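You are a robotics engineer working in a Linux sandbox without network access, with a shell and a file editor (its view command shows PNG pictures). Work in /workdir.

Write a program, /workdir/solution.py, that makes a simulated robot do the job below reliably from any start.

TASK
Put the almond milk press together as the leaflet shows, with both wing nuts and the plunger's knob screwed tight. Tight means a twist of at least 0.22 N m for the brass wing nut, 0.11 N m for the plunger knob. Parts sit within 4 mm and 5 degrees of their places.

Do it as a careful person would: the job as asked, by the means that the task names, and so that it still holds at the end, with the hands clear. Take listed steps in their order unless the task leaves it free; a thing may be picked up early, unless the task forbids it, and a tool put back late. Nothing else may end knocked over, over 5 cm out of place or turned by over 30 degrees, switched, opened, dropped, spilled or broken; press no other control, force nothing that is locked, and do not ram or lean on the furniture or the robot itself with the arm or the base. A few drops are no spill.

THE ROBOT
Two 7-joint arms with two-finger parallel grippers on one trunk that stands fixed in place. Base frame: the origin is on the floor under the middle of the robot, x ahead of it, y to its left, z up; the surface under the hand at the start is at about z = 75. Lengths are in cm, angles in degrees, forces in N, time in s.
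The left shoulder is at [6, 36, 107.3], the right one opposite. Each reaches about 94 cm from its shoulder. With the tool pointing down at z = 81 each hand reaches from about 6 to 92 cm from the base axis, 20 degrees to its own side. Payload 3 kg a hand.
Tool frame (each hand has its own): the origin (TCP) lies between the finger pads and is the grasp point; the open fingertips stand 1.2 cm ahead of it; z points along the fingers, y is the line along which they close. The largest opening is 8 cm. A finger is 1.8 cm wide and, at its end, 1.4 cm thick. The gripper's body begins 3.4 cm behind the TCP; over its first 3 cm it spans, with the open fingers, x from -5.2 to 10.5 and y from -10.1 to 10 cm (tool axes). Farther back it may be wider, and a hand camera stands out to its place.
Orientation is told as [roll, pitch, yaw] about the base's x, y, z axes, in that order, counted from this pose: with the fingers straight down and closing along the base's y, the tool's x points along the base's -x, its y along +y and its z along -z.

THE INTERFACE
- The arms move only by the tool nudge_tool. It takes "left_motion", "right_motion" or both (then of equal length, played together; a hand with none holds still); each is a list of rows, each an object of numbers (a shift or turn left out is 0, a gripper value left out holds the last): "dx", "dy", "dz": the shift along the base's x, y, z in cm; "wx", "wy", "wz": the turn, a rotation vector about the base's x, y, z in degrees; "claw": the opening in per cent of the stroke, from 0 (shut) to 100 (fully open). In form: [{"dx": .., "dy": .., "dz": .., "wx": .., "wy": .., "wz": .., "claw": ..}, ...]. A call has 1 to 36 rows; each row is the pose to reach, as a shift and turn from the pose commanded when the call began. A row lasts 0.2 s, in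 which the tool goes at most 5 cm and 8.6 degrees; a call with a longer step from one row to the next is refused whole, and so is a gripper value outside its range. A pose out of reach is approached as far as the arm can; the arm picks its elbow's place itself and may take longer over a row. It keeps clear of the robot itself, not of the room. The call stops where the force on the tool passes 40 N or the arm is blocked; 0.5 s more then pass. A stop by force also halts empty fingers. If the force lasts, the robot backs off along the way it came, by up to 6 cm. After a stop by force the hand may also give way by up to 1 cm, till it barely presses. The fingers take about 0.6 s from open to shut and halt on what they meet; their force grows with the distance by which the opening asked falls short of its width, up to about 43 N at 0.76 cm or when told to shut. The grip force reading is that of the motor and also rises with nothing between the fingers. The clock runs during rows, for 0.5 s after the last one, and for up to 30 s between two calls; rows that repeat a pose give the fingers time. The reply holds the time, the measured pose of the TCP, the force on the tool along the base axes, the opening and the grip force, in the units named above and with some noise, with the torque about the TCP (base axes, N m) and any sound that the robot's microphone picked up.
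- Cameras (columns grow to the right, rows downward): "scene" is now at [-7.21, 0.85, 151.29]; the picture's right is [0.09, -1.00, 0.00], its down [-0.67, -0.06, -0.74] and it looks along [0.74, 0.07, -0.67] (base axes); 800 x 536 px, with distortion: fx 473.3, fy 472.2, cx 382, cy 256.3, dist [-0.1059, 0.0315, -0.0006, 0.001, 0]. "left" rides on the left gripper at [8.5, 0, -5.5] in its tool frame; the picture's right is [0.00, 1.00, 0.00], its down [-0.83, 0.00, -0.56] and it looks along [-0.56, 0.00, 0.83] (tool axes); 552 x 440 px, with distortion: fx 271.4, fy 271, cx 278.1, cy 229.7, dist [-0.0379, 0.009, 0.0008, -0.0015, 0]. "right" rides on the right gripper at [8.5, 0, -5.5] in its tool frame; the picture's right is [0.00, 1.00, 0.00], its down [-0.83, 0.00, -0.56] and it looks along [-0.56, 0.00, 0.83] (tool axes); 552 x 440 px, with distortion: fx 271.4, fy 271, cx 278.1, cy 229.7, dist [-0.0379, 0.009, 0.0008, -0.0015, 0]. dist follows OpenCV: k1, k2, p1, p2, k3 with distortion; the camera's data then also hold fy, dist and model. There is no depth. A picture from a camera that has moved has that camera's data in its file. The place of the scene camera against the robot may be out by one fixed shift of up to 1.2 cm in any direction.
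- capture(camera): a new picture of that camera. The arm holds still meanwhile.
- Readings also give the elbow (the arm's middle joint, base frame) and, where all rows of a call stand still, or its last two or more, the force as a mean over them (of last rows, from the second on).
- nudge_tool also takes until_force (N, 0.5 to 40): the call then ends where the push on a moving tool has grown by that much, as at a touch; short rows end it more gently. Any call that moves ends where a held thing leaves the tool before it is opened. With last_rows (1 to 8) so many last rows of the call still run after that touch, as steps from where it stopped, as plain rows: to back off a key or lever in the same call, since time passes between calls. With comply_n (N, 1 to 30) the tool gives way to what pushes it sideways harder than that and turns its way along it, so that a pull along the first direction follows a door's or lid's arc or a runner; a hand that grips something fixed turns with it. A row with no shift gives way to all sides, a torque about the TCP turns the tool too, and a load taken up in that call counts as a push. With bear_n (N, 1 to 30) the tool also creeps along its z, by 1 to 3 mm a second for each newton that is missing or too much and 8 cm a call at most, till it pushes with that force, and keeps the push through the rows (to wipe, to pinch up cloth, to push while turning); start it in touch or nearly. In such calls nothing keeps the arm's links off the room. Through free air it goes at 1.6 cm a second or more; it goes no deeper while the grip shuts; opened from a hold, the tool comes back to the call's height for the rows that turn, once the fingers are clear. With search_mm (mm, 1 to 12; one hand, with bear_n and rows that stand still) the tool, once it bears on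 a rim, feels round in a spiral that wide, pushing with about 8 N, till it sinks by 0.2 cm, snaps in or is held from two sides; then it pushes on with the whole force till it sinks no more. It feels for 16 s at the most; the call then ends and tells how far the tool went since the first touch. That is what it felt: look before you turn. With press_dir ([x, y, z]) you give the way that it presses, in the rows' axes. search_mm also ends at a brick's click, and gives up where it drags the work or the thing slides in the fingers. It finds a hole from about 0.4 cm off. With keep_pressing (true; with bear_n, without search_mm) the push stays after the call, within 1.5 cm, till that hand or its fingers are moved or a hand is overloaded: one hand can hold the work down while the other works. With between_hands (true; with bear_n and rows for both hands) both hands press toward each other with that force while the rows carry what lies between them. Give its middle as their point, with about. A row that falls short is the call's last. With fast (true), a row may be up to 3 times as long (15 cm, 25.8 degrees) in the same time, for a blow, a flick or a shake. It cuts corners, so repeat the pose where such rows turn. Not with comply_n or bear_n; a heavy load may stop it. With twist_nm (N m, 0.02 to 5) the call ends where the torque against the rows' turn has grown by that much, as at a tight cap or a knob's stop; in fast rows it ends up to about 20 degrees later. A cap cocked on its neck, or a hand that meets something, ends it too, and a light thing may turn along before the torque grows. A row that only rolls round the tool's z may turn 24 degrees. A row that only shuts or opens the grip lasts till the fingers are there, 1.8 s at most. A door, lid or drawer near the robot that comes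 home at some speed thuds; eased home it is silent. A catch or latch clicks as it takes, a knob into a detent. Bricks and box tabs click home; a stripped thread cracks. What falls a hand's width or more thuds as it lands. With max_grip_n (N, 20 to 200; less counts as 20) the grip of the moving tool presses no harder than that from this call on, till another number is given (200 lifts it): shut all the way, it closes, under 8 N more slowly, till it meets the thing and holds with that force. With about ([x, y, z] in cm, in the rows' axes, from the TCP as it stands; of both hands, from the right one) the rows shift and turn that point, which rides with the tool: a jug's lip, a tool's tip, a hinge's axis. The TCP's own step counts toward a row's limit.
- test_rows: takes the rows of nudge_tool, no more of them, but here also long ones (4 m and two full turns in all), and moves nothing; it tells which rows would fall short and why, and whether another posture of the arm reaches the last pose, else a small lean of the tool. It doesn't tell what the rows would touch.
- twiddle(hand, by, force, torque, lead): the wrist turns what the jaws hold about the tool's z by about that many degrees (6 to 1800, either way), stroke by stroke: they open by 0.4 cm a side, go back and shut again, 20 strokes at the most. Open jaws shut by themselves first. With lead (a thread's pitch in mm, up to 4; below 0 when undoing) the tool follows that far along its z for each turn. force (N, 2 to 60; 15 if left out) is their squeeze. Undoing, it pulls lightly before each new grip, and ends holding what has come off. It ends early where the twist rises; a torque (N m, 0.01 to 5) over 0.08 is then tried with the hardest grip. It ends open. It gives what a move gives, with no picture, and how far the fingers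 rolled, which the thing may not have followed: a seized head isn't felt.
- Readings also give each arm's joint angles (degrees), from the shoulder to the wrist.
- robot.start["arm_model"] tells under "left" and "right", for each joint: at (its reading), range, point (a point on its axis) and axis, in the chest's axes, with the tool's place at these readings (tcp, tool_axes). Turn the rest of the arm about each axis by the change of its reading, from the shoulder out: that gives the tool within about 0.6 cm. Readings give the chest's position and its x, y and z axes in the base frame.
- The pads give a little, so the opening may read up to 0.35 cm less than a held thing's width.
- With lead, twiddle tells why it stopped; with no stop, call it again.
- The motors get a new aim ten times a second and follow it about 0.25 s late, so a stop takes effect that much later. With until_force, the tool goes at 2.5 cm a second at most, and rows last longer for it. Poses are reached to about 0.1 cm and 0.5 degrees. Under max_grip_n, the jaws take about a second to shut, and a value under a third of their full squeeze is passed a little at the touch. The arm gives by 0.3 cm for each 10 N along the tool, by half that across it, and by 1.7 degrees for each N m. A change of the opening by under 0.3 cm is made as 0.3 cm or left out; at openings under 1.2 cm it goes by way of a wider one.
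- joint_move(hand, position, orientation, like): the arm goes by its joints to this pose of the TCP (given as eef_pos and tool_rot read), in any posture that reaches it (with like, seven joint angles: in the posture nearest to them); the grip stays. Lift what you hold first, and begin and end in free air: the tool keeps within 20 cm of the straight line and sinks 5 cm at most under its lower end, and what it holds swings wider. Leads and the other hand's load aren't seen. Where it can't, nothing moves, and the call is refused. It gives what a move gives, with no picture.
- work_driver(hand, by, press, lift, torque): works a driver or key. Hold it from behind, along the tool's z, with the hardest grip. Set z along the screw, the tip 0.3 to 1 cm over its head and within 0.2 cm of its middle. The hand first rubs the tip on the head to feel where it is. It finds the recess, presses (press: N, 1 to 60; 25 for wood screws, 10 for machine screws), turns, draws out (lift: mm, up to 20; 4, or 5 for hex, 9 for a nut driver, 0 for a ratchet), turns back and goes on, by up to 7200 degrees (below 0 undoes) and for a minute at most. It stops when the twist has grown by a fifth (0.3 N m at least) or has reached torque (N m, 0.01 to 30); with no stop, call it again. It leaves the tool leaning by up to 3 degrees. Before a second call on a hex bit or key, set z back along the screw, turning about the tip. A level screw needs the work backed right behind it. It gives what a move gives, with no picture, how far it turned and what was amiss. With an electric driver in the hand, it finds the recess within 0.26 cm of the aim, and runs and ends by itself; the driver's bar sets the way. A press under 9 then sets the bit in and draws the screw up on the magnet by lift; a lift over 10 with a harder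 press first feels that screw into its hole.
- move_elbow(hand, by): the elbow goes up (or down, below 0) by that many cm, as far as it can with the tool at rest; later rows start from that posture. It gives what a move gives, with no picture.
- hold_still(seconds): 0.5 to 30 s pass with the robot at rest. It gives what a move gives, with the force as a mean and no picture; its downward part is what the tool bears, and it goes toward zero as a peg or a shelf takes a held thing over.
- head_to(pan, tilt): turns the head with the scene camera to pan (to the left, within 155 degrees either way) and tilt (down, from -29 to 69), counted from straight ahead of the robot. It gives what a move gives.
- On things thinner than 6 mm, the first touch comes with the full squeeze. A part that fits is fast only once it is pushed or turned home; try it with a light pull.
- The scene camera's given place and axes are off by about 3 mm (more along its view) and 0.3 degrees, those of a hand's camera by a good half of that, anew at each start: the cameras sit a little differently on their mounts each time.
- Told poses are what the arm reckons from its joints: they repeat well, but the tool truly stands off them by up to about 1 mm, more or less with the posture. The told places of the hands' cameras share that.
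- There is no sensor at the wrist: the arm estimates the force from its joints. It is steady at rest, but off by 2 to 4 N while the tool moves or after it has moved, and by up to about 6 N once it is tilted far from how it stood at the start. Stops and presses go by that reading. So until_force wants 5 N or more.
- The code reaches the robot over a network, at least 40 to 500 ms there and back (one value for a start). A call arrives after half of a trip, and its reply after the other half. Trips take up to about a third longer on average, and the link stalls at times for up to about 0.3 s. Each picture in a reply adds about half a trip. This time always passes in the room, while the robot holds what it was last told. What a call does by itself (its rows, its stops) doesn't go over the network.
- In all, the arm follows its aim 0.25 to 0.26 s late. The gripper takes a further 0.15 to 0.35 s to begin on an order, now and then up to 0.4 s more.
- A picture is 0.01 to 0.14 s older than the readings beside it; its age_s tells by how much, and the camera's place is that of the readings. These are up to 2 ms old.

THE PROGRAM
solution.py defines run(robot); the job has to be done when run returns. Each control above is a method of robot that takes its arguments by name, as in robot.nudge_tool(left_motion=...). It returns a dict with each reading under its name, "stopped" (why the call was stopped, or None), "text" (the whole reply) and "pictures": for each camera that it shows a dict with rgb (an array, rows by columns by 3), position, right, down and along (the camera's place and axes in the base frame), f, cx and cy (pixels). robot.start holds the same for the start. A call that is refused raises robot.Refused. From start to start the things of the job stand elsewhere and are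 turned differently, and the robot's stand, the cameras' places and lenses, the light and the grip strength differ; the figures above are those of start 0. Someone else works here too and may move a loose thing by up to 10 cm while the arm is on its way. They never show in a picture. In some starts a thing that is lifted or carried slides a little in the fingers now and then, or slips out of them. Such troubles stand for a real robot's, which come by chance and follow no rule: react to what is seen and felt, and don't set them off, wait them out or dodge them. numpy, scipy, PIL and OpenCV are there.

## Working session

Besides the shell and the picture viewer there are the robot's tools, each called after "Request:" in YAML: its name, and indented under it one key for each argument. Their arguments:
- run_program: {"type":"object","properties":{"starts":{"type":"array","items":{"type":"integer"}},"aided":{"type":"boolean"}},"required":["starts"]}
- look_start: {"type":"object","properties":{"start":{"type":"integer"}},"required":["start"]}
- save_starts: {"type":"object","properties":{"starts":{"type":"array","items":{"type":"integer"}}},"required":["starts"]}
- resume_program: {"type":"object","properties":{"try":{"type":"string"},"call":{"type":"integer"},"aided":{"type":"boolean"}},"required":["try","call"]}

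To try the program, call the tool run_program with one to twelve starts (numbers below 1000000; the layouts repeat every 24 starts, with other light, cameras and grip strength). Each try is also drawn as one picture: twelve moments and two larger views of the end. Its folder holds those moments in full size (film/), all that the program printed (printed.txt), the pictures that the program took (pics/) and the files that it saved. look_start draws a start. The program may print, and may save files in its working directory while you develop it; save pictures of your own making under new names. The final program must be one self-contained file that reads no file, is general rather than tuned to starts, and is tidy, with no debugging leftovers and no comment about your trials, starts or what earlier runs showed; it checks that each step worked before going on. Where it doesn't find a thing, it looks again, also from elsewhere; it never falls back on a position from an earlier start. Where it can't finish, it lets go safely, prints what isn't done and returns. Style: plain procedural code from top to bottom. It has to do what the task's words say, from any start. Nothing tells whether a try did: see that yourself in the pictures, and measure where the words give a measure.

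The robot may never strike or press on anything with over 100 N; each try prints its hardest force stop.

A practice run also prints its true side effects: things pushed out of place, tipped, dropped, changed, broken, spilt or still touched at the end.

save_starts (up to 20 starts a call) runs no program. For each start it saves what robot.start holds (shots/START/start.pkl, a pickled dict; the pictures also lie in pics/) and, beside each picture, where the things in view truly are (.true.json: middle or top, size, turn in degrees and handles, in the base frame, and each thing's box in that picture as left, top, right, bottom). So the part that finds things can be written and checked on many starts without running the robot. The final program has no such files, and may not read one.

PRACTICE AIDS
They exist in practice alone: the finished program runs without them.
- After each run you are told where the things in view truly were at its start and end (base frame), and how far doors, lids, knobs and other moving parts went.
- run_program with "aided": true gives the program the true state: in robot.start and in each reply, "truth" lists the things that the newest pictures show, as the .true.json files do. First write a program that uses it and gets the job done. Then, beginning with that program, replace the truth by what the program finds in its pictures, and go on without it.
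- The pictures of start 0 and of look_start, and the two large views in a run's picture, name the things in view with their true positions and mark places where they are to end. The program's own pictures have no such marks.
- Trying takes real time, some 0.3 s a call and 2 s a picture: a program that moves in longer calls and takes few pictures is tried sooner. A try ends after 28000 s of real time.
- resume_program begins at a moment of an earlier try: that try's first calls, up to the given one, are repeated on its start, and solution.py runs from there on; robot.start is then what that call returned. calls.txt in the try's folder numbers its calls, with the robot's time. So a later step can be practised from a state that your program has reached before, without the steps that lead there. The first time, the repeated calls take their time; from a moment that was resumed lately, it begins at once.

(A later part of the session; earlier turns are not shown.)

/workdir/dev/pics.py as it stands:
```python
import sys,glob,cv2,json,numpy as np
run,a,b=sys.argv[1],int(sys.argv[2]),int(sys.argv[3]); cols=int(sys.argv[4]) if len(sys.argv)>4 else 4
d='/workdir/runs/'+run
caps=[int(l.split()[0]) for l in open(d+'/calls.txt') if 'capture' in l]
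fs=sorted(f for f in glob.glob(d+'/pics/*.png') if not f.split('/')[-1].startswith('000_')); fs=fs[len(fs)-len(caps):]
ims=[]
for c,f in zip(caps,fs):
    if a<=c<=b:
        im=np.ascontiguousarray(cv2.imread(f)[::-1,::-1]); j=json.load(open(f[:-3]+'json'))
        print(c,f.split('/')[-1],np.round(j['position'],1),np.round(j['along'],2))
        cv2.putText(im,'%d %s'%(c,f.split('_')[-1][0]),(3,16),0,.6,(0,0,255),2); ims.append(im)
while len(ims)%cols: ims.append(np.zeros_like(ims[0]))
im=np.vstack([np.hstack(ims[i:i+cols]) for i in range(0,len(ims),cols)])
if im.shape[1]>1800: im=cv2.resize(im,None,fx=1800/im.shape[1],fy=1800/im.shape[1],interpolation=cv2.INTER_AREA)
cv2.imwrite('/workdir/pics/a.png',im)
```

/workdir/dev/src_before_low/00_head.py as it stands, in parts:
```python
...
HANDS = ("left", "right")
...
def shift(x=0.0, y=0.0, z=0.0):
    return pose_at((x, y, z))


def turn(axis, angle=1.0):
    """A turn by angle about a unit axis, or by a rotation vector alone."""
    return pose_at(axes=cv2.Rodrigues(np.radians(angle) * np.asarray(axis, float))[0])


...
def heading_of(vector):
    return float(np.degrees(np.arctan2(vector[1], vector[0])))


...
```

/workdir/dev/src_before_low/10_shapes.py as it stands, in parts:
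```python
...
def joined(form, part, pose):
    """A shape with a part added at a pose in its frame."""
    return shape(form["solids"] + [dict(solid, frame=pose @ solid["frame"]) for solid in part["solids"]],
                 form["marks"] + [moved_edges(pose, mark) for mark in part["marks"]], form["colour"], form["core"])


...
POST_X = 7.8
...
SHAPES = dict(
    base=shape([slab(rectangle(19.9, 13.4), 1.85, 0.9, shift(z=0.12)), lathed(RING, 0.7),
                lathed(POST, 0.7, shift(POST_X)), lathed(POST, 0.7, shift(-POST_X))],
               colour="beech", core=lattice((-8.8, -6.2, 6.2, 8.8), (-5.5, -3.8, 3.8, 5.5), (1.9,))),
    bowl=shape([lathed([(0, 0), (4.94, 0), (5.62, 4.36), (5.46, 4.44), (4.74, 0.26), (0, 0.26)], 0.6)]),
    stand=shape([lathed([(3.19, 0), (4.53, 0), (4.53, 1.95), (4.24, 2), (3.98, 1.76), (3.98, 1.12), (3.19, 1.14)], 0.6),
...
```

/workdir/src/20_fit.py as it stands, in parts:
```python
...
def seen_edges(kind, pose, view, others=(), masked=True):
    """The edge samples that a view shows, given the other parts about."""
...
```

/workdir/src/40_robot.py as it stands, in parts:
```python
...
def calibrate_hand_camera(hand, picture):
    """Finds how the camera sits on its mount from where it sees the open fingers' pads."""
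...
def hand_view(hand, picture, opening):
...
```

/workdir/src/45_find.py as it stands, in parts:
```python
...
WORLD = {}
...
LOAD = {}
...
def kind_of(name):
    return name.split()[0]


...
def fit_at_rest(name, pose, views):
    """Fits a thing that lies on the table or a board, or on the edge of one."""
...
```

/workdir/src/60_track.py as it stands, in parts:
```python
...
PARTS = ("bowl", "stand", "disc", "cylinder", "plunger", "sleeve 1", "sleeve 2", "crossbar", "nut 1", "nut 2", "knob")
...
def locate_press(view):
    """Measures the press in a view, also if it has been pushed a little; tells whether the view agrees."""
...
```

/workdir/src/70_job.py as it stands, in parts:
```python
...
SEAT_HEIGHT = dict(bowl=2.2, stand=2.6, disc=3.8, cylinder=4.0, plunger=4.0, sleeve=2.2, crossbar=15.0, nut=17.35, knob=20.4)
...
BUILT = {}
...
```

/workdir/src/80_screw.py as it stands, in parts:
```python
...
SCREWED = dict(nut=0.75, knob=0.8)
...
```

View /workdir/pics/a.png

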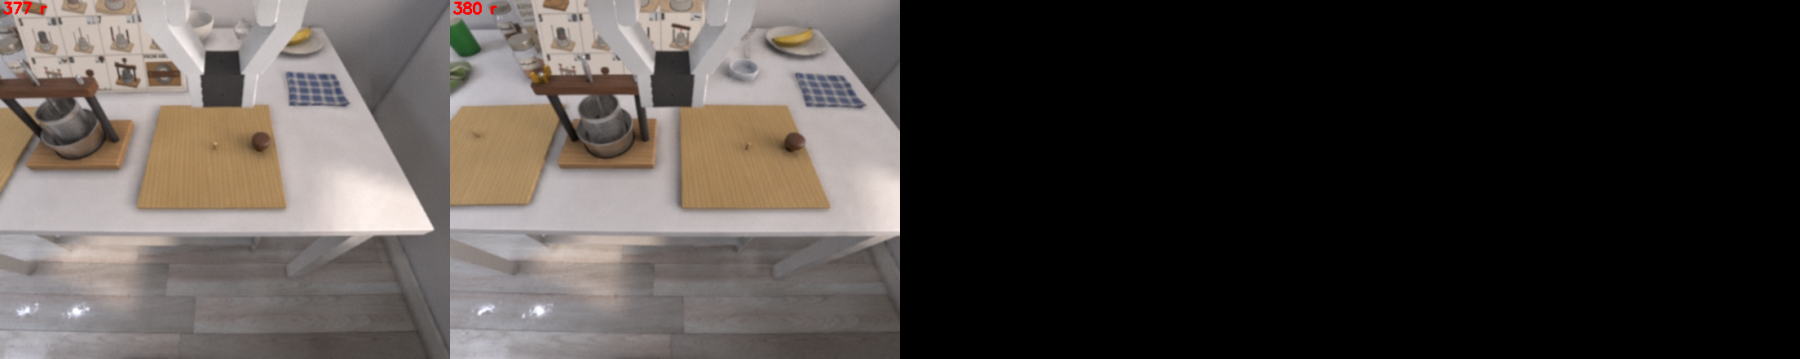

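```bash
cd /workdir; for d in runs/02[89]* runs/03[0-7]*; do [ -f $d/trace.txt ] || continue; grep -n -E "passe[sd] 40|force on the tool|40 N" $d/trace.txt | head -3 | while IFS=: read n rest; do echo "== $d"; sed -n "$((n-3)),$((n+2))p" $d/trace.txt | sed 's/  */ /g' | cut -c1-230; done; done | head -120
```

```text
== runs/028_start10
 27 68.4 locate_press True s0.78 press@[75.7 4.4 84.1] t0 e[ 0.13 -0.01 0.06] T0 yaw 89.1
 30 73.4 measure_load True s0.74 w0.37 bowl@[75.7 4.4 80.4] t0 e[ 0.13 0.09 -0.02] T0 grip [-0.01 5.01 3.25 0. 0.16 -0.99]
 30 73.4 locate_press True s0.74 press@[75.7 4.4 84.1] t0 e[ 0.13 -0.01 0.06] T0 yaw 89.1
 34 78.8 ! left {'until_force': 6} stopped in row 5 (left hand): the force on the tool changed by as much as was asked; the commanded pose now lies on the row's line, as far along as th [] F [0.4, 0.9, 2.0] z 81.88
 34 78.8 feel_down of 1.40 short 0.40 F[0.4, 0.9, 2.0] stop
 34 78.8 insert -> True
== runs/028_start10
 50 103.6 locate_press True s0.61 press@[75.7 4.4 84.1] t0 e[ 0.1 -0. 0.06] T0 yaw 89.0
 53 108.2 measure_load True s0.66 w0.71 stand@[75.7 4.4 83.2] t0 e[0.07 0.03 0.01] T0 grip [ 0.06 -0. 0.45 -0.01 0. -1. ]
 53 108.2 locate_press True s0.56 press@[75.7 4.4 84.1] t0 e[ 0.11 -0.02 0.06] T0 yaw 88.9
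 57 116.1 ! left {'until_force': 6} stopped in row 17 (left hand): the force on the tool changed by as much as was asked; the commanded pose now lies on the row's line, as far along as t [] F [-1.0, 0.6, 1.1] z 79.17
 57 116.1 feel_down of 5.00 short 0.50 F[-1.0, 0.6, 1.1] stop
 57 116.1 insert -> True
== runs/028_start10
 73 142.7 locate_press True s0.70 press@[75.7 4.4 84.1] t0 e[ 0.13 -0.01 0.06] T0 yaw 88.9
 76 147.2 measure_load True s0.75 w1.33 disc@[75.6 4.4 81.2] t2 e[ 0.02 0.08 -0.01] T0 grip [-0.03 0. 0.93 0.02 -0.01 -1. ]
 76 147.2 locate_press True s0.54 press@[75.7 4.4 84.1] t0 e[0.12 0. 0.06] T0 yaw 88.9
 80 153.0 ! left {'until_force': 6} stopped in row 7 (left hand): the force on the tool changed by as much as was asked; the commanded pose now lies on the row's line, as far along as th [] F [1.3, 1.0, 0.4] z 80.58
 80 153.0 feel_down of 2.00 short 0.43 F[1.3, 1.0, 0.4] stop
 80 153.0 insert -> True
== runs/028_start11
 27 75.8 locate_press True s0.71 press@[ 69.3 -15.6 84.1] t0 e[0.03 0.02 0.06] T0 yaw 95.2
 30 80.9 measure_load True s0.69 w0.35 bowl@[ 69.3 -15.6 80.5] t0 e[-0.02 0.09 -0.02] T0 grip [ 0.01 -5. 2.77 0.01 -0.16 -0.99]
 30 80.9 locate_press True s0.55 press@[ 69.3 -15.6 84.1] t0 e[0.01 0.03 0.06] T0 yaw 95.3
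 34 87.2 ! right {'until_force': 6} stopped in row 5 (right hand): the force on the tool changed by as much as was asked; the commanded pose now lies on the row's line, as far along as t [] F [0.6, -0.2, 0.0] z 81.42
 34 87.2 feel_down of 1.40 short 0.38 F[0.6, -0.2, 0.0] stop
 34 87.2 insert -> True
== runs/028_start11
 50 116.8 locate_press True s0.60 press@[ 69.3 -15.6 84.1] t0 e[0. 0.02 0.06] T0 yaw 95.2
 53 122.0 measure_load True s0.64 w0.73 stand@[ 69.4 -15.6 83.3] t0 e[ 0.01 0.03 -0.03] T0 grip [ 0.02 -0. 0.51 0.01 -0. -1. ]
 53 122.0 locate_press True s0.61 press@[ 69.3 -15.6 84.1] t0 e[0. 0.03 0.06] T0 yaw 95.3
 57 130.6 ! right {'until_force': 6} stopped in row 17 (right hand): the force on the tool changed by as much as was asked; the commanded pose now lies on the row's line, as far along as [] F [0.2, 0.6, 0.1] z 79.16
 57 130.6 feel_down of 5.00 short 0.41 F[0.2, 0.6, 0.1] stop
 57 130.6 insert -> True
== runs/028_start11
 73 161.9 locate_press True s0.61 press@[ 69.3 -15.5 84.1] t0 e[-0.05 0.06 0.06] T0 yaw 95.3
 76 167.3 measure_load True s0.76 w1.29 disc@[ 69.3 -15.6 81.2] t2 e[-0.14 0.19 0. ] T0 grip [ 0.07 -0.01 0.9 0.03 0.01 -1. ]
 76 167.3 locate_press True s0.51 press@[ 69.3 -15.5 84.1] t0 e[-0.02 0.08 0.06] T0 yaw 95.1
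 80 173.9 ! right {'until_force': 6} stopped in row 7 (right hand): the force on the tool changed by as much as was asked; the commanded pose now lies on the row's line, as far along as t [] F [1.3, -1.1, 0.7] z 80.52
 80 173.9 feel_down of 2.00 short 0.33 F[1.3, -1.1, 0.7] stop
 80 173.9 insert -> True
== runs/028_start12
 27 67.5 locate_press True s0.73 press@[70.3 -5. 84.1] t0 e[-0.15 -0.05 0.06] T0 yaw 87.8
 30 72.1 measure_load True s0.63 w0.36 bowl@[70.3 -5.1 80.4] t0 e[-0.08 -0.12 -0.1 ] T0 grip [ 0.39 5.04 2.96 -0.15 0.16 -0.98]
 30 72.1 locate_press True s0.63 press@[70.3 -5. 84.1] t0 e[-0.15 -0.05 0.06] T0 yaw 87.8
 34 76.8 ! left {'until_force': 6} stopped in row 5 (left hand): the force on the tool changed by as much as was asked; the commanded pose now lies on the row's line, as far along as th [] F [-2.9, -1.0, 1.2] z 81.51
 34 76.8 feel_down of 1.40 short 0.33 F[-2.9, -1.0, 1.2] stop
 34 76.8 insert -> True
== runs/028_start12
 55 113.2 locate_press True s0.63 press@[70.4 -5.1 84.1] t0 e[ 0.02 -0.13 0.06] T0 yaw 87.7
 58 117.5 measure_load True s0.65 w0.72 stand@[70.5 -5.1 83.2] t0 e[-0. -0.09 -0.02] T0 grip [-0.1 0.01 0.45 -0.01 -0.01 -1. ]
 58 117.5 locate_press True s0.50 press@[70.4 -5.1 84.1] t0 e[-0.01 -0.14 0.06] T0 yaw 87.8
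 62 125.1 ! right {'until_force': 6} stopped in row 17 (right hand): the force on the tool changed by as much as was asked; the commanded pose now lies on the row's line, as far along as [] F [0.9, -1.1, 1.2] z 79.1
 62 125.1 feel_down of 5.00 short 0.41 F[0.9, -1.1, 1.2] stop
 62 125.1 insert -> True
== runs/028_start12
 79 152.9 locate_press True s0.65 press@[70.5 -5.1 84.1] t0 e[ 0.11 -0.1 0.06] T0 yaw 87.6
 82 156.9 measure_load True s0.74 w1.29 disc@[70.6 -5.2 81.3] t0 e[ 0.07 -0.16 -0.04] T1 grip [ 0.03 0.01 0.79 0.01 0.01 -1. ]
 82 156.9 locate_press True s0.52 press@[70.4 -5.1 84.1] t0 e[ 0.02 -0.11 0.06] T0 yaw 87.5
 86 162.2 ! right {'until_force': 6} stopped in row 7 (right hand): the force on the tool changed by as much as was asked; the commanded pose now lies on the row's line, as far along as t [] F [-0.6, -0.5, 1.9] z 80.41
 86 162.2 feel_down of 2.00 short 0.47 F[-0.6, -0.5, 1.9] stop
 86 162.2 insert -> True
== runs/028_start13
 50 97.7 locate_press True s0.63 press@[70.5 -5.5 84.1] t0 e[-0.03 0.05 0.06] T0 yaw 87.4
 53 101.4 measure_load True s0.64 w0.73 stand@[70.5 -5.4 83.2] t0 e[-0.06 -0.01 -0.02] T0 grip [-0.01 0.01 0.52 0. 0. -1. ]
 53 101.4 locate_press True s0.57 press@[70.4 -5.4 84.1] t0 e[-0.07 0.05 0.06] T0 yaw 87.4
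 57 108.0 ! right {'until_force': 6} stopped in row 17 (right hand): the force on the tool changed by as much as was asked; the commanded pose now lies on the row's line, as far along as [] F [-1.7, -0.4, -1.1] z 79.15
 57 108.0 feel_down of 5.00 short 0.38 F[-1.7, -0.4, -1.1] stop
 57 108.0 insert -> True
== runs/028_start13
 73 128.6 locate_press True s0.69 press@[70.4 -5.5 84.1] t0 e[-0.1 0.02 0.06] T0 yaw 87.5
 76 132.4 measure_load True s0.80 w1.30 disc@[70.5 -5.6 81.2] t0 e[-0.12 0. -0. ] T1 grip [ 0. -0. 0.81 0.02 -0. -1. ]
 76 132.4 locate_press True s0.45 press@[70.4 -5.5 84.1] t0 e[-0.14 0.03 0.06] T0 yaw 87.5
 80 137.2 ! right {'until_force': 6} stopped in row 7 (right hand): the force on the tool changed by as much as was asked; the commanded pose now lies on the row's line, as far along as t [] F [1.3, -1.7, -0.3] z 80.41
 80 137.2 feel_down of 2.00 short 0.41 F[1.3, -1.7, -0.3] stop
 80 137.2 insert -> True
== runs/028_start13
 96 159.4 locate_press True s0.69 press@[70.5 -5.4 84.1] t0 e[-0.03 0.05 0.06] T0 yaw 87.2
 99 163.2 measure_load True s0.86 w0.40 cylinder@[70.6 -5.6 84.1] t0 e[-0.03 0.01 -0.03] T0 grip [ 0.71 3.65 3.26 -0.21 0.01 -0.98]
 99 163.2 locate_press True s0.57 press@[70.4 -5.4 84.1] t0 e[-0.07 0.08 0.06] T0 yaw 87.4
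 103 167.9 ! right {'until_force': 6} stopped in row 7 (right hand): the force on the tool changed by as much as was asked; the commanded pose now lies on the row's line, as far along as t [] F [0.0, -1.6, -1.3] z 86.04
 103 167.9 feel_down of 1.80 short 0.42 F[0.0, -1.6, -1.3] stop
 103 167.9 insert -> True
== runs/028_start14
 27 64.7 locate_press True s0.71 press@[65.6 -5.5 84.1] t0 e[0.13 0.09 0.06] T0 yaw 81.7
 30 69.3 measure_load True s0.62 w0.40 bowl@[65.7 -5.5 80.5] t0 e[ 0.1 0.03 -0.03] T0 grip [ 0.12 5.02 2.76 -0.02 0.16 -0.99]
 30 69.3 locate_press True s0.53 press@[65.6 -5.5 84.1] t0 e[0.13 0.06 0.06] T0 yaw 81.6
 34 73.9 ! left {'until_force': 6} stopped in row 5 (left hand): the force on the tool changed by as much as was asked; the commanded pose now lies on the row's line, as far along as th [] F [-0.1, 3.8, 0.1] z 81.42
 34 73.9 feel_down of 1.40 short 0.37 F[-0.1, 3.8, 0.1] stop
 34 73.9 insert -> True
== runs/028_start14
 55 112.9 locate_press True s0.60 press@[65.6 -5.6 84.1] t0 e[0.08 0.04 0.06] T0 yaw 81.5
 58 116.6 measure_load True s0.67 w0.73 stand@[65.6 -5.5 83.3] t0 e[0.09 0.06 0.06] T0 grip [ 0.04 0. 0.48 -0. -0. -1. ]
 58 116.6 locate_press True s0.53 press@[65.6 -5.6 84.1] t0 e[0.06 0.04 0.06] T0 yaw 81.6
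 62 123.8 ! right {'until_force': 6} stopped in row 17 (right hand): the force on the tool changed by as much as was asked; the commanded pose now lies on the row's line, as far along as [] F [0.2, -0.5, -0.7] z 79.13
 62 123.8 feel_down of 5.00 short 0.39 F[0.2, -0.5, -0.7] stop
 62 123.8 insert -> True
== runs/028_start14
 82 160.7 locate_press True s0.58 press@[65.5 -5.5 84.1] t0 e[0.03 0.1 0.06] T0 yaw 81.7
 85 164.8 measure_load True s0.76 w1.30 disc@[65.6 -5.4 81.2] t0 e[ 0.01 0.04 -0. ] T1 grip [ 0.01 -0. 0.76 0. 0. -1. ]
 85 164.8 locate_press True s0.52 press@[65.6 -5.6 84.1] t0 e[0.08 0.02 0.06] T0 yaw 81.6
 89 170.1 ! left {'until_force': 6} stopped in row 7 (left hand): the force on the tool changed by as much as was asked; the commanded pose now lies on the row's line, as far along as th [] F [0.6, 2.6, 0.5] z 80.41
 89 170.1 feel_down of 2.00 short 0.47 F[0.6, 2.6, 0.5] stop
 89 170.1 insert -> True
== runs/028_start15
 44 92.2 locate_press True s0.75 press@[69.9 -0. 84.1] t0 e[-0.13 -0.01 0.06] T0 yaw 90.0
 47 96.3 measure_load True s0.68 w0.35 bowl@[69.9 0. 80.4] t0 e[-0.15 -0.06 -0.1 ] T0 grip [-0. 5.01 2.88 0.01 0.16 -0.99]
 47 96.3 locate_press True s0.68 press@[69.9 -0. 84.1] t0 e[-0.13 -0.01 0.06] T0 yaw 90.0
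 51 100.8 ! left {'until_force': 6} stopped in row 5 (left hand): the force on the tool changed by as much as was asked; the commanded pose now lies on the row's line, as far along as th [] F [0.1, 0.7, 1.5] z 81.48
 51 100.8 feel_down of 1.40 short 0.32 F[0.1, 0.7, 1.5] stop
 51 100.8 insert -> True
== runs/028_start15
 67 120.9 locate_press True s0.64 press@[69.9 -0. 84.1] t0 e[-0.1 -0.03 0.06] T0 yaw 89.9
 70 124.7 measure_load True s0.65 w0.73 stand@[69.9 0. 83.2] t0 e[-0.14 -0.07 -0.05] T0 grip [-0. 0. 0.49 0. -0. -1. ]
 70 124.7 locate_press True s0.66 press@[69.9 -0.1 84.1] t0 e[-0.13 -0.08 0.06] T0 yaw 89.7
 74 131.8 ! left {'until_force': 6} stopped in row 17 (left hand): the force on the tool changed by as much as was asked; the commanded pose now lies on the row's line, as far along as t [] F [-0.5, -0.5, 0.0] z 79.13
 74 131.8 feel_down of 5.00 short 0.43 F[-0.5, -0.5, 0.0] stop
 74 131.8 insert -> True
== runs/028_start15
```

```bash
cd /workdir; awk '$1>=395' runs/039_start108/calls.txt | sed 's/ s nudge_tool//' | tr '\n' ';'; echo;  python3 dev/pics.py 039_start108 380 470 5
```

```text
395 895.9;396 898.9;397 900.8;398 902.4;399 902.9 s capture;400 914.7;401 917.8;402 918.4 s capture;403 921.0;404 921.6 s capture;405 928.9;406 930.2;407 930.7 s capture;408 933.7;409 935.0;410 935.6 s capture;411 943.5;412 944.9;413 949.1;414 950.3;415 953.2;416 953.7 s capture;417 954.5 s capture;418 957.6;419 958.1 s capture;420 958.9 s capture;421 962.3;422 962.9 s capture;423 963.7 s capture;424 966.9;425 967.4 s capture;426 968.1 s capture;427 984.0;428 985.2;429 988.8;430 990.1;431 990.7 s capture;432 994.3;433 996.3;434 996.8 s capture;435 1005.3;436 1006.5;437 1011.4;438 1012.6;439 1016.1;440 1016.6 s capture;441 1017.5 s capture;442 1020.5;443 1021.1 s capture;444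 1021.9 s capture;445 1025.3;446 1025.9 s capture;447 1026.6 s capture;448 1029.6;449 1030.1 s capture;450 1030.8 s capture;451 1049.0;452 1051.1;453 1055.1;454 1057.0;455 1057.4 s capture;456 1060.1;457 1061.3;458 1061.9 s capture;459 1071.2;460 1072.4;461 1073.0 s capture;462 1076.0;463 1077.2;464 1077.7 s capture;465 1097.8;466 1099.0;467 1099.5 s capture;468 1102.4;469 1103.7;470 1104.3 s capture;471 1112.7;472 1114.1;473 1118.8;474 1120.1;475 1123.5;476 1123.9 s capture;477 1124.6 s capture;478 1127.6;479 1128.1 s capture;480 1128.8 s capture;481 1132.3;482 1133.0 s capture;483 1133.8 s capture;484 1136.9;485 1137.4 s capture;486 1138.2 s capture;487 1152.6;488 1153.8;489 1158.0;490 1159.8;491 1160.5 s capture;492 1163.3;493 1165.6;494 1166.1 s capture;495 1181.2;496 1182.6;497 1183.0 s capture;498 1185.9;499 1187.1;500 1187.6 s capture;501 1206.8;502 1208.6;503 1209.1 s capture;504 1212.0;505 1213.4;506 1214.0 s capture;507 1233.5;508 1234.7;509 1235.3 s capture;510 1238.4;511 1239.6;512 1240.1 s capture;513 1248.5;514 1249.7;515 1254.4;516 1255.7;517 1258.4;518 1258.9 s capture;519 1259.7 s capture;520 1262.7;521 1263.2 s capture;522 1264.1 s capture;523 1267.7;524 1268.1 s capture;525 1269.0 s capture;526 1272.1;527 1272.7 s capture;528 1273.5 s capture;529 1279.6;530 1280.8;531 1283.2;532 1285.2;
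386 433_right.png [ 72.3 -23.1  83.4] [-0.79 -0.21 -0.57]
389 436_right.png [ 71.6 -20.7 104.4] [-0.2   0.91 -0.37]
392 439_right.png [ 71.5 -20.7 101.8] [-0.2   0.9  -0.39]
399 447_right.png [ 71.5 -20.8 104.2] [-0.2   0.9  -0.39]
402 450_right.png [ 71.2 -21.6 108.7] [-0.1   0.56 -0.83]
404 452_right.png [ 71.3 -21.5 104. ] [-0.1   0.56 -0.83]
407 455_right.png [ 55.2 -22.1 113.4] [ 0.57 -0.   -0.82]
410 458_right.png [ 55.2  -4.2 113.6] [ 0.56  0.   -0.83]
416 465_left.png [ 43.6  42.  113.4] [ 0.56 -0.   -0.83]
417 466_right.png [ 43.4 -13.9 113.5] [ 0.56 -0.01 -0.83]
419 468_left.png [ 63.3  42.  113.4] [ 0.57 -0.   -0.82]
420 469_right.png [ 63.4 -14.  113.5] [ 0.56 -0.01 -0.83]
422 471_left.png [ 63.6  14.2 113.4] [ 0.56  0.   -0.83]
423 472_right.png [ 63.6 -41.9 113.6] [ 0.56  0.01 -0.83]
425 474_left.png [ 43.5  13.8 113.5] [ 0.56  0.   -0.83]
426 475_right.png [ 43.6 -42.1 113.5] [ 0.56  0.   -0.83]
431 480_right.png [ 66.  -14.8 113.5] [ 0.57  0.   -0.82]
434 483_right.png [ 64.1   2.2 113.5] [ 0.56  0.   -0.83]
440 490_left.png [ 43.4  42.  113.5] [ 0.56 -0.   -0.83]
441 491_right.png [ 43.5 -14.1 113.6] [ 0.56  0.   -0.83]
443 493_left.png [ 63.5  42.  113.5] [ 0.56 -0.   -0.83]
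444 494_right.png [ 63.5 -14.  113.6] [ 0.56  0.   -0.83]
446 496_left.png [ 63.6  14.2 113.5] [ 0.57  0.   -0.82]
447 497_right.png [ 63.6 -41.9 113.4] [ 0.57  0.   -0.82]
449 499_left.png [ 43.6  13.8 113.5] [ 0.56  0.   -0.83]
450 500_right.png [ 43.6 -42.1 113.5] [ 0.56 -0.   -0.83]
455 505_right.png [ 59.  -17.2 104.4] [ 0.56 -0.   -0.83]
458 509_right.png [ 58.9  -5.2 104.5] [ 0.57 -0.   -0.82]
461 512_right.png [ 58.9 -20.2 113.4] [ 0.57 -0.   -0.82]
464 515_right.png [ 59.   -2.1 113.6] [ 0.56 -0.   -0.83]
467 518_right.png [ 63.1 -16.8 113.5] [ 0.56 -0.   -0.82]
470 521_right.png [ 63.1   1.1 113.5] [ 0.56  0.   -0.83]
```

View /workdir/pics/a.png

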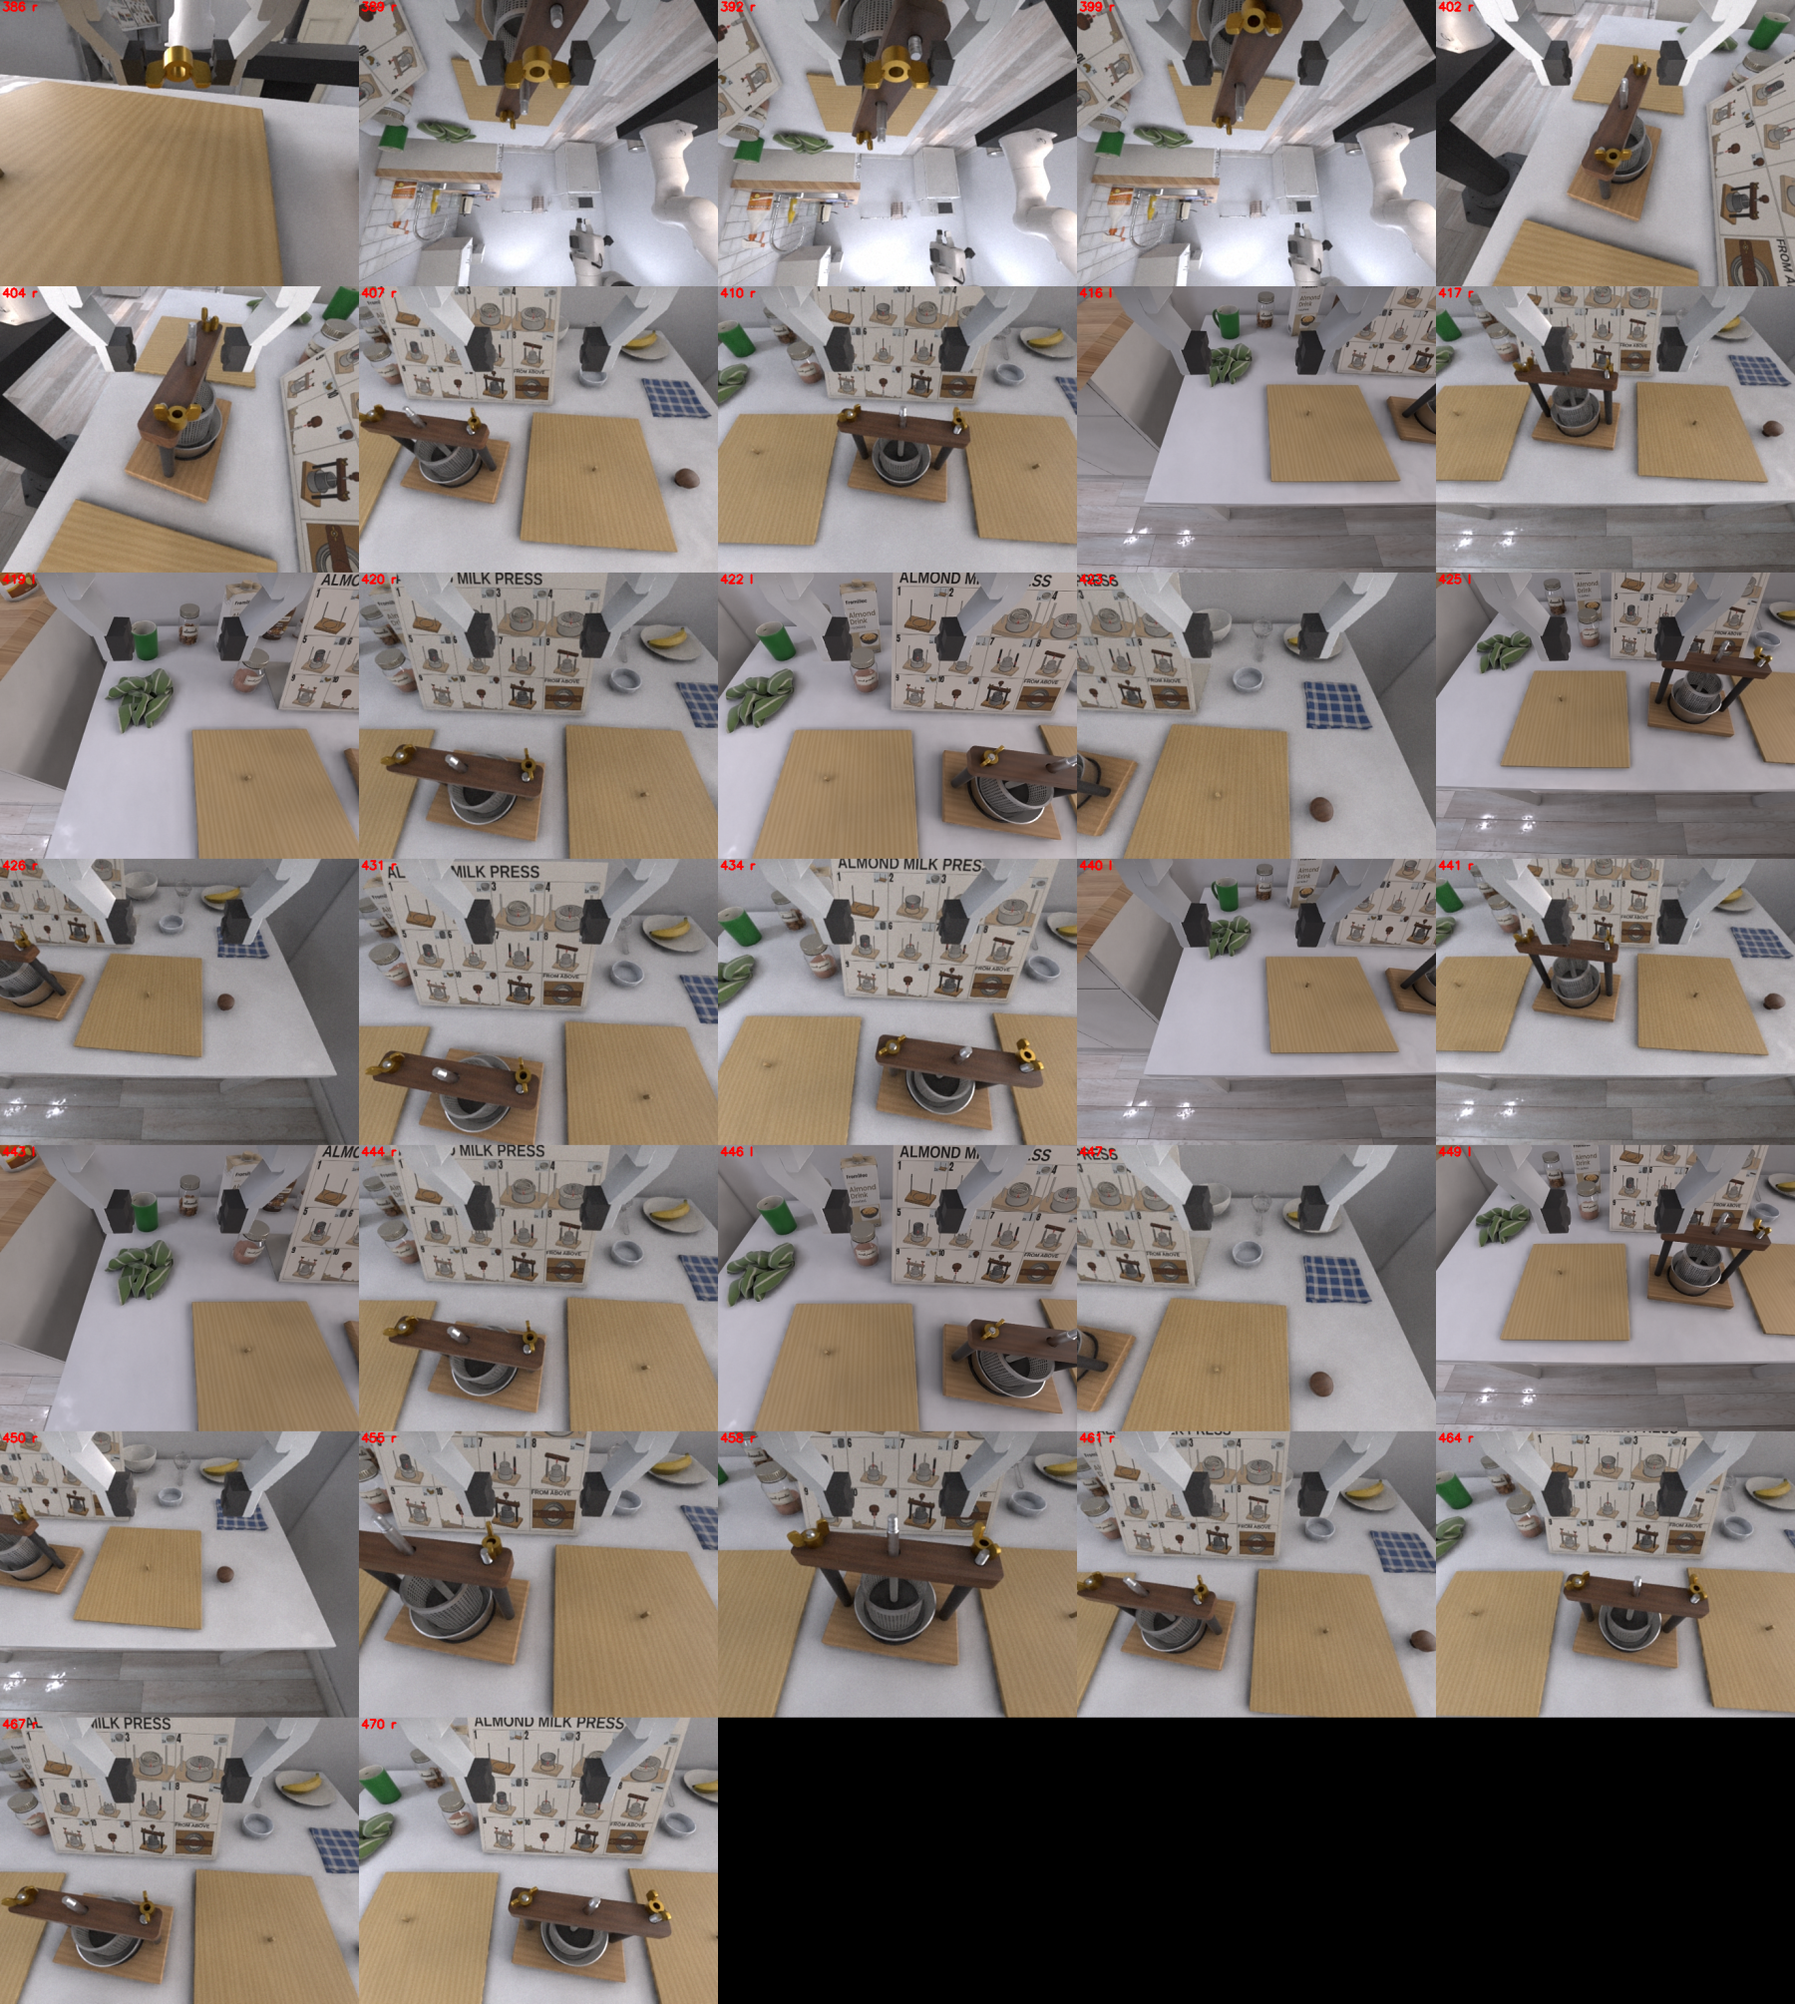

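```bash
cd /workdir; cat >> dev/lib.py <<'E'
def clean_run(run):
    d='/workdir/runs/'+run
    def pic(f): return dict(json.load(open(f[:-3]+'json')),rgb=cv2.imread(f)[...,::-1].copy())
    for h in HANDS: calibrate_hand_camera(h,pic(f'{d}/pics/000_{h}.png'))
    caps=[int(l.split()[0]) for l in open(d+'/calls.txt') if 'capture' in l]
    fs=sorted(f for f in glob.glob(d+'/pics/*.png') if not f.split('/')[-1].startswith('000_')); fs=dict(zip(caps,fs[len(fs)-len(caps):]))
    def view(c,opening=5.0): return hand_view(fs[c].split('_')[-1][:-4],pic(fs[c]),opening)
    return caps,view
def nominal(x,y,yaw,upto,nuts={}):
    WORLD.clear(); BUILT.clear(); LOAD.clear(); WORLD['press']=shift(x,y,75)@turn(Z,yaw); SHAPES['press']=SHAPES['base']
    for n in PARTS[:PARTS.index(upto)+1]:
        k=kind_of(n); px={'sleeve 1':POST_X,'sleeve 2':-POST_X}.get(n,0); h=0
        if k=='nut': px,h=nuts[n]
        BUILT[n]=shift(px,0,SEAT_HEIGHT[k]-SCREWED.get(k,0))@turn(Z,h); SHAPES['press']=joined(SHAPES['press'],SHAPES[k],BUILT[n])
def ptxt(p): return '%s yaw %.1f'%(p[:3,3].round(2),heading_of(p[:3,0]))
E
cat > dev/t15.py <<'E'
exec(open('/workdir/dev/lib.py').read())
caps,view=clean_run('039_start108'); print([c for c in caps if 190<c<400])
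ims=[]
for c in [c for c in caps if 215<c<400]:
    v=view(c); out=[]
    for (x,y,yaw) in ((70.4,-5.0,88),(69.7,-5.1,81)):
        nominal(x,y,yaw,'crossbar')
        n=len(seen_edges('press',WORLD['press'],v)); s0=fit_at_rest('press',WORLD['press'],[v]); r=locate_press(v)
        out.append('n%d s%.2f %s -> %s %s'%(n,s0[1],ptxt(s0[0]),r,ptxt(WORLD['press'])))
    print(c,v['pose'][:3,3].round(),' | '.join(out))
E
python3 dev/t15.py
cat > solution.py <<'E'
def run(robot):
    print(robot.start["text"][:900])
    robot.capture(camera="right")
E
```

```text
[193, 201, 206, 208, 215, 217, 220, 229, 231, 233, 240, 243, 246, 253, 257, 355, 359, 361, 368, 375, 377, 379, 386, 389, 392, 399]
217 [ 63.   8. 104.] n643 s0.40 [70.31 -4.96 75.  ] yaw 88.4 -> True [70.31 -4.96 75.  ] yaw 88.4 | n682 s0.24 [69.71 -5.09 75.  ] yaw 81.1 -> True [70.28 -4.97 75.  ] yaw 88.3
220 [ 71.   8. 102.] n480 s0.31 [70.26 -5.01 75.  ] yaw 87.7 -> True [70.26 -5.01 75.  ] yaw 87.7 | n476 s0.11 [69.75 -5.15 75.  ] yaw 81.5 -> False [69.7 -5.1 75. ] yaw 81.0
229 [71.  8. 99.] n409 s0.67 [70.26 -4.93 75.  ] yaw 87.7 -> True [70.26 -4.93 75.  ] yaw 87.7 | n440 s0.08 [69.74 -5.08 75.  ] yaw 81.6 -> True [70.26 -4.92 75.  ] yaw 87.7
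231 [ 62.   5. 102.] n0 s0.00 [70.4 -5.  75. ] yaw 88.0 -> True [70.4 -5.  75. ] yaw 88.0 | n0 s0.00 [69.7 -5.1 75. ] yaw 81.0 -> True [69.7 -5.1 75. ] yaw 81.0
233 [62.  5. 84.] n0 s0.00 [70.4 -5.  75. ] yaw 88.0 -> True [70.4 -5.  75. ] yaw 88.0 | n0 s0.00 [69.7 -5.1 75. ] yaw 81.0 -> True [69.7 -5.1 75. ] yaw 81.0
240 [61.  5. 85.] n0 s0.00 [70.4 -5.  75. ] yaw 88.0 -> True [70.4 -5.  75. ] yaw 88.0 | n0 s0.00 [69.7 -5.1 75. ] yaw 81.0 -> True [69.7 -5.1 75. ] yaw 81.0
243 [ 72.   8. 106.] n358 s0.60 [70.28 -4.99 75.  ] yaw 87.9 -> True [70.28 -4.99 75.  ] yaw 87.9 | n394 s0.13 [69.67 -5.06 75.  ] yaw 81.0 -> True [70.28 -4.98 75.  ] yaw 87.9
246 [ 72.   7. 104.] n332 s0.56 [70.28 -4.98 75.  ] yaw 87.9 -> True [70.28 -4.98 75.  ] yaw 87.9 | n367 s0.12 [69.65 -5.19 75.  ] yaw 81.3 -> True [70.29 -4.99 75.  ] yaw 87.7
253 [ 72.   7. 107.] n359 s0.67 [70.28 -4.99 75.  ] yaw 88.0 -> True [70.28 -4.99 75.  ] yaw 88.0 | n398 s0.17 [69.73 -5.14 75.  ] yaw 81.5 -> True [70.28 -5.   75.  ] yaw 88.0
257 [ 68.  11. 103.] n478 s0.64 [70.24 -4.98 75.  ] yaw 88.0 -> True [70.24 -4.98 75.  ] yaw 88.0 | n466 s0.27 [69.75 -5.15 75.  ] yaw 82.8 -> True [70.24 -4.97 75.  ] yaw 88.0
355 [ 68.  11. 103.] n490 s0.29 [70.41 -5.1  75.  ] yaw 88.0 -> True [69.49 -5.09 75.  ] yaw 81.2 | n484 s0.60 [69.5  -5.09 75.  ] yaw 81.2 -> True [69.5  -5.09 75.  ] yaw 81.2
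359 [ 58. -47. 115.] n580 s0.17 [70.3  -5.13 75.  ] yaw 88.1 -> True [69.6  -5.11 75.  ] yaw 81.6 | n576 s0.62 [69.6  -5.11 75.  ] yaw 81.5 -> True [69.6  -5.11 75.  ] yaw 81.5
361 [ 58. -47.  86.] n0 s0.00 [70.4 -5.  75. ] yaw 88.0 -> True [70.4 -5.  75. ] yaw 88.0 | n6 s0.00 [69.7 -5.1 75. ] yaw 81.0 -> True [69.7 -5.1 75. ] yaw 81.0
368 [ 58. -47.  86.] n0 s0.00 [70.4 -5.  75. ] yaw 88.0 -> True [70.4 -5.  75. ] yaw 88.0 | n5 s0.00 [69.7 -5.1 75. ] yaw 81.0 -> True [69.7 -5.1 75. ] yaw 81.0
375 [ 70. -31.  84.] n26 s0.20 [70.39 -4.99 75.  ] yaw 88.7 -> True [70.4 -5.  75. ] yaw 88.0 | n42 s0.64 [69.56 -4.91 75.  ] yaw 81.4 -> True [69.7 -5.1 75. ] yaw 81.0
377 [ 72. -23.  94.] n12 s0.14 [70.39 -4.97 75.  ] yaw 87.9 -> True [70.4 -5.  75. ] yaw 88.0 | n16 s0.68 [69.59 -5.09 75.  ] yaw 81.1 -> True [69.7 -5.1 75. ] yaw 81.0
379 [ 72. -23.  83.] n0 s0.00 [70.4 -5.  75. ] yaw 88.0 -> True [70.4 -5.  75. ] yaw 88.0 | n0 s0.00 [69.7 -5.1 75. ] yaw 81.0 -> True [69.7 -5.1 75. ] yaw 81.0
386 [ 72. -23.  83.] n0 s0.00 [70.4 -5.  75. ] yaw 88.0 -> True [70.4 -5.  75. ] yaw 88.0 | n0 s0.00 [69.7 -5.1 75. ] yaw 81.0 -> True [69.7 -5.1 75. ] yaw 81.0
389 [ 72. -20. 104.] n253 s0.16 [70.44 -5.04 75.  ] yaw 87.7 -> True [69.57 -5.13 75.  ] yaw 81.4 | n273 s0.46 [69.57 -5.13 75.  ] yaw 81.4 -> True [69.57 -5.13 75.  ] yaw 81.4
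392 [ 71. -20. 102.] n241 s0.15 [70.42 -5.01 75.  ] yaw 87.5 -> True [69.56 -5.16 75.  ] yaw 81.4 | n291 s0.44 [69.56 -5.16 75.  ] yaw 81.4 -> True [69.56 -5.16 75.  ] yaw 81.4
399 [ 71. -21. 104.] n254 s0.15 [70.44 -5.06 75.  ] yaw 87.4 -> True [69.57 -5.17 75.  ] yaw 81.3 | n274 s0.48 [69.58 -5.15 75.  ] yaw 81.3 -> True [69.58 -5.15 75.  ] yaw 81.3
```

Request:
resume_program:
  try: "039_start102"
  call: 371
  aided: true

```text
start 102: the program ran to its end; ended at 696 s after 1 calls; force stops 1, the hardest at 40 N; side effects: none; picture: runs/040_start102/film.png
truly, at the start (base frame, cm): press base middle [70.0, 0.0, 84.0], turned -90.0 degrees; milk bowl middle [75.6, 22.7, 78.2], turned -90.0 degrees; white sieve stand middle [55.4, 4.1, 76.0], turned 122.0 degrees; sieve disc middle [56.1, -39.3, 76.8], turned 148.0 degrees; perforated cylinder middle [82.2, -10.7, 78.7], turned -5.0 degrees; plunger middle [79.4, -34.0, 84.4], turned -44.0 degrees; walnut crossbar middle [68.8, 40.5, 76.8], turned 0.0 degrees; black spacer sleeve middle [71.8, 33.0, 82.4], turned -90.0 degrees; black spacer sleeve middle [68.3, -30.0, 82.4], turned -90.0 degrees; plunger knob middle [68.5, -39.7, 77.8], turned 23.0 degrees; brass wing nut middle [52.8, 38.8, 75.7], turned -58.0 degrees; brass wing nut middle [51.3, -22.9, 75.8], turned -74.0 degrees; drying board middle [68.8, -29.5, 76.5], turned -90.0 degrees; drying board middle [68.8, 29.5, 76.5], turned -90.0 degrees
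truly, at the end (base frame, cm): press base middle [70.0, 0.0, 84.0], turned -90.0 degrees; milk bowl middle [70.0, 0.0, 79.4], turned -116.0 degrees; white sieve stand middle [70.1, 0.1, 78.6], turned 45.0 degrees; perforated cylinder middle [70.0, 0.0, 82.7], turned 40.0 degrees; plunger middle [70.0, 0.0, 87.4], turned -17.0 degrees; walnut crossbar middle [70.0, 0.1, 90.8], turned -90.0 degrees; black spacer sleeve middle [69.9, 7.8, 83.6], turned -57.0 degrees; black spacer sleeve middle [70.0, -7.8, 83.6], turned 32.0 degrees; brass wing nut middle [70.0, 7.8, 92.6], turned -38.0 degrees; brass wing nut middle [51.3, -22.9, 75.8], turned -74.0 degrees; drying board middle [68.8, -29.5, 76.5], turned -90.0 degrees; walnut drink tray middle [80.7, -16.5, 49.8], turned -90.0 degrees; crank grip middle [69.2, -25.0, 37.4], turned -90.0 degrees; feed funnel middle [69.5, -39.5, 38.8], turned -90.0 degrees; knurled brass nut middle [69.5, -18.5, 35.7], turned -90.0 degrees
time_s: 695.3
left_eef_pos: [40.06, 46.14, 110.03]
left_tool_rot: [0.1, 0.2, 0.0]
left_ft_force: [0.9, 0.7, -0.7]
left_moment: [-0.27, -0.02, -0.08]
left_grip_width: 4.97
left_gripper_force: 0.2
left_joint angles: [-10.5, -36.1, -5.3, 148.3, -3.6, 67.9, -13.4]
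left_elbow: [-5.9, 34.6, 137.72]
right_eef_pos: [50.72, -23.0, 76.28]
right_tool_rot: [-0.4, -0.9, 16.6]
right_ft_force: [-1.2, -1.4, 0.0]
right_moment: [0.15, -0.1, 0.16]
right_grip_width: 4.99
right_gripper_force: 0.1
right_joint angles: [6.0, 25.4, 7.4, 141.7, -16.3, 12.6, 11.9]
right_elbow: [26.71, -32.81, 132.3]
right joints allow a turn about the tool's z of: [170.0, -260.0]
chest position: [-0.01, -0.0, 107.31]
chest axes: [[1.0, 0.0, 0.0], [0.0, 1.0, 0.0], [0.0, 0.0, 1.0]]
head pan, tilt: [-4.7, 44.0]
stops so far: 1, the hardest at 40 N
```

Request:
resume_program:
  try: "039_start102"
  call: 372
  aided: true

```text
start 102: the program ran to its end; ended at 698 s after 1 calls; force stops 0; side effects: press nut1 is still touched; picture: runs/041_start102/film.png
truly, at the start (base frame, cm): press base middle [70.0, 0.0, 84.0], turned -90.0 degrees; milk bowl middle [75.6, 22.7, 78.2], turned -90.0 degrees; white sieve stand middle [55.4, 4.1, 76.0], turned 122.0 degrees; sieve disc middle [56.1, -39.3, 76.8], turned 148.0 degrees; perforated cylinder middle [82.2, -10.7, 78.7], turned -5.0 degrees; plunger middle [79.4, -34.0, 84.4], turned -44.0 degrees; walnut crossbar middle [68.8, 40.5, 76.8], turned 0.0 degrees; black spacer sleeve middle [71.8, 33.0, 82.4], turned -90.0 degrees; black spacer sleeve middle [68.3, -30.0, 82.4], turned -90.0 degrees; plunger knob middle [68.5, -39.7, 77.8], turned 23.0 degrees; brass wing nut middle [52.8, 38.8, 75.7], turned -58.0 degrees; brass wing nut middle [51.3, -22.9, 75.8], turned -74.0 degrees; drying board middle [68.8, -29.5, 76.5], turned -90.0 degrees; drying board middle [68.8, 29.5, 76.5], turned -90.0 degrees
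truly, at the end (base frame, cm): press base middle [70.0, 0.0, 84.0], turned -90.0 degrees; milk bowl middle [70.0, 0.0, 79.4], turned -116.0 degrees; white sieve stand middle [70.1, 0.1, 78.6], turned 45.0 degrees; perforated cylinder middle [70.0, 0.0, 82.7], turned 40.0 degrees; plunger middle [70.0, 0.0, 87.4], turned -17.0 degrees; walnut crossbar middle [70.0, 0.1, 90.8], turned -90.0 degrees; black spacer sleeve middle [69.9, 7.8, 83.6], turned -57.0 degrees; black spacer sleeve middle [70.0, -7.8, 83.6], turned 32.0 degrees; brass wing nut middle [70.0, 7.8, 92.6], turned -38.0 degrees; brass wing nut middle [51.3, -22.9, 75.8], turned -74.0 degrees; drying board middle [68.8, -29.5, 76.5], turned -90.0 degrees; walnut drink tray middle [80.7, -16.5, 49.8], turned -90.0 degrees; crank grip middle [69.2, -25.0, 37.4], turned -90.0 degrees; feed funnel middle [69.5, -39.5, 38.8], turned -90.0 degrees; knurled brass nut middle [69.5, -18.5, 35.7], turned -90.0 degrees
time_s: 697.1
left_eef_pos: [40.06, 46.14, 110.03]
left_tool_rot: [0.1, 0.2, 0.0]
left_ft_force: [0.8, 0.5, -0.6]
left_mean force: [0.71, 0.54, -0.63]
left_moment: [-0.25, -0.01, -0.07]
left_grip_width: 4.97
left_gripper_force: 0.1
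left_joint angles: [-10.5, -36.1, -5.3, 148.3, -3.6, 67.9, -13.4]
left_elbow: [-5.9, 34.59, 137.69]
right_eef_pos: [50.73, -22.98, 76.31]
right_tool_rot: [-0.4, -0.9, 16.6]
right_ft_force: [-1.2, -1.4, 0.0]
right_mean force: [-1.21, -1.4, 0.01]
right_moment: [0.14, -0.1, 0.17]
right_grip_width: 3.56
right_gripper_force: 37.5
right_joint angles: [6.0, 25.4, 7.4, 141.7, -16.3, 12.6, 11.9]
right_elbow: [26.71, -32.79, 132.3]
right joints allow a turn about the tool's z of: [170.0, -260.0]
chest position: [-0.01, -0.0, 107.31]
chest axes: [[1.0, 0.0, 0.0], [0.0, 1.0, 0.0], [0.0, 0.0, 1.0]]
head pan, tilt: [-4.7, 44.0]
stops so far: 1, the hardest at 40 N
```

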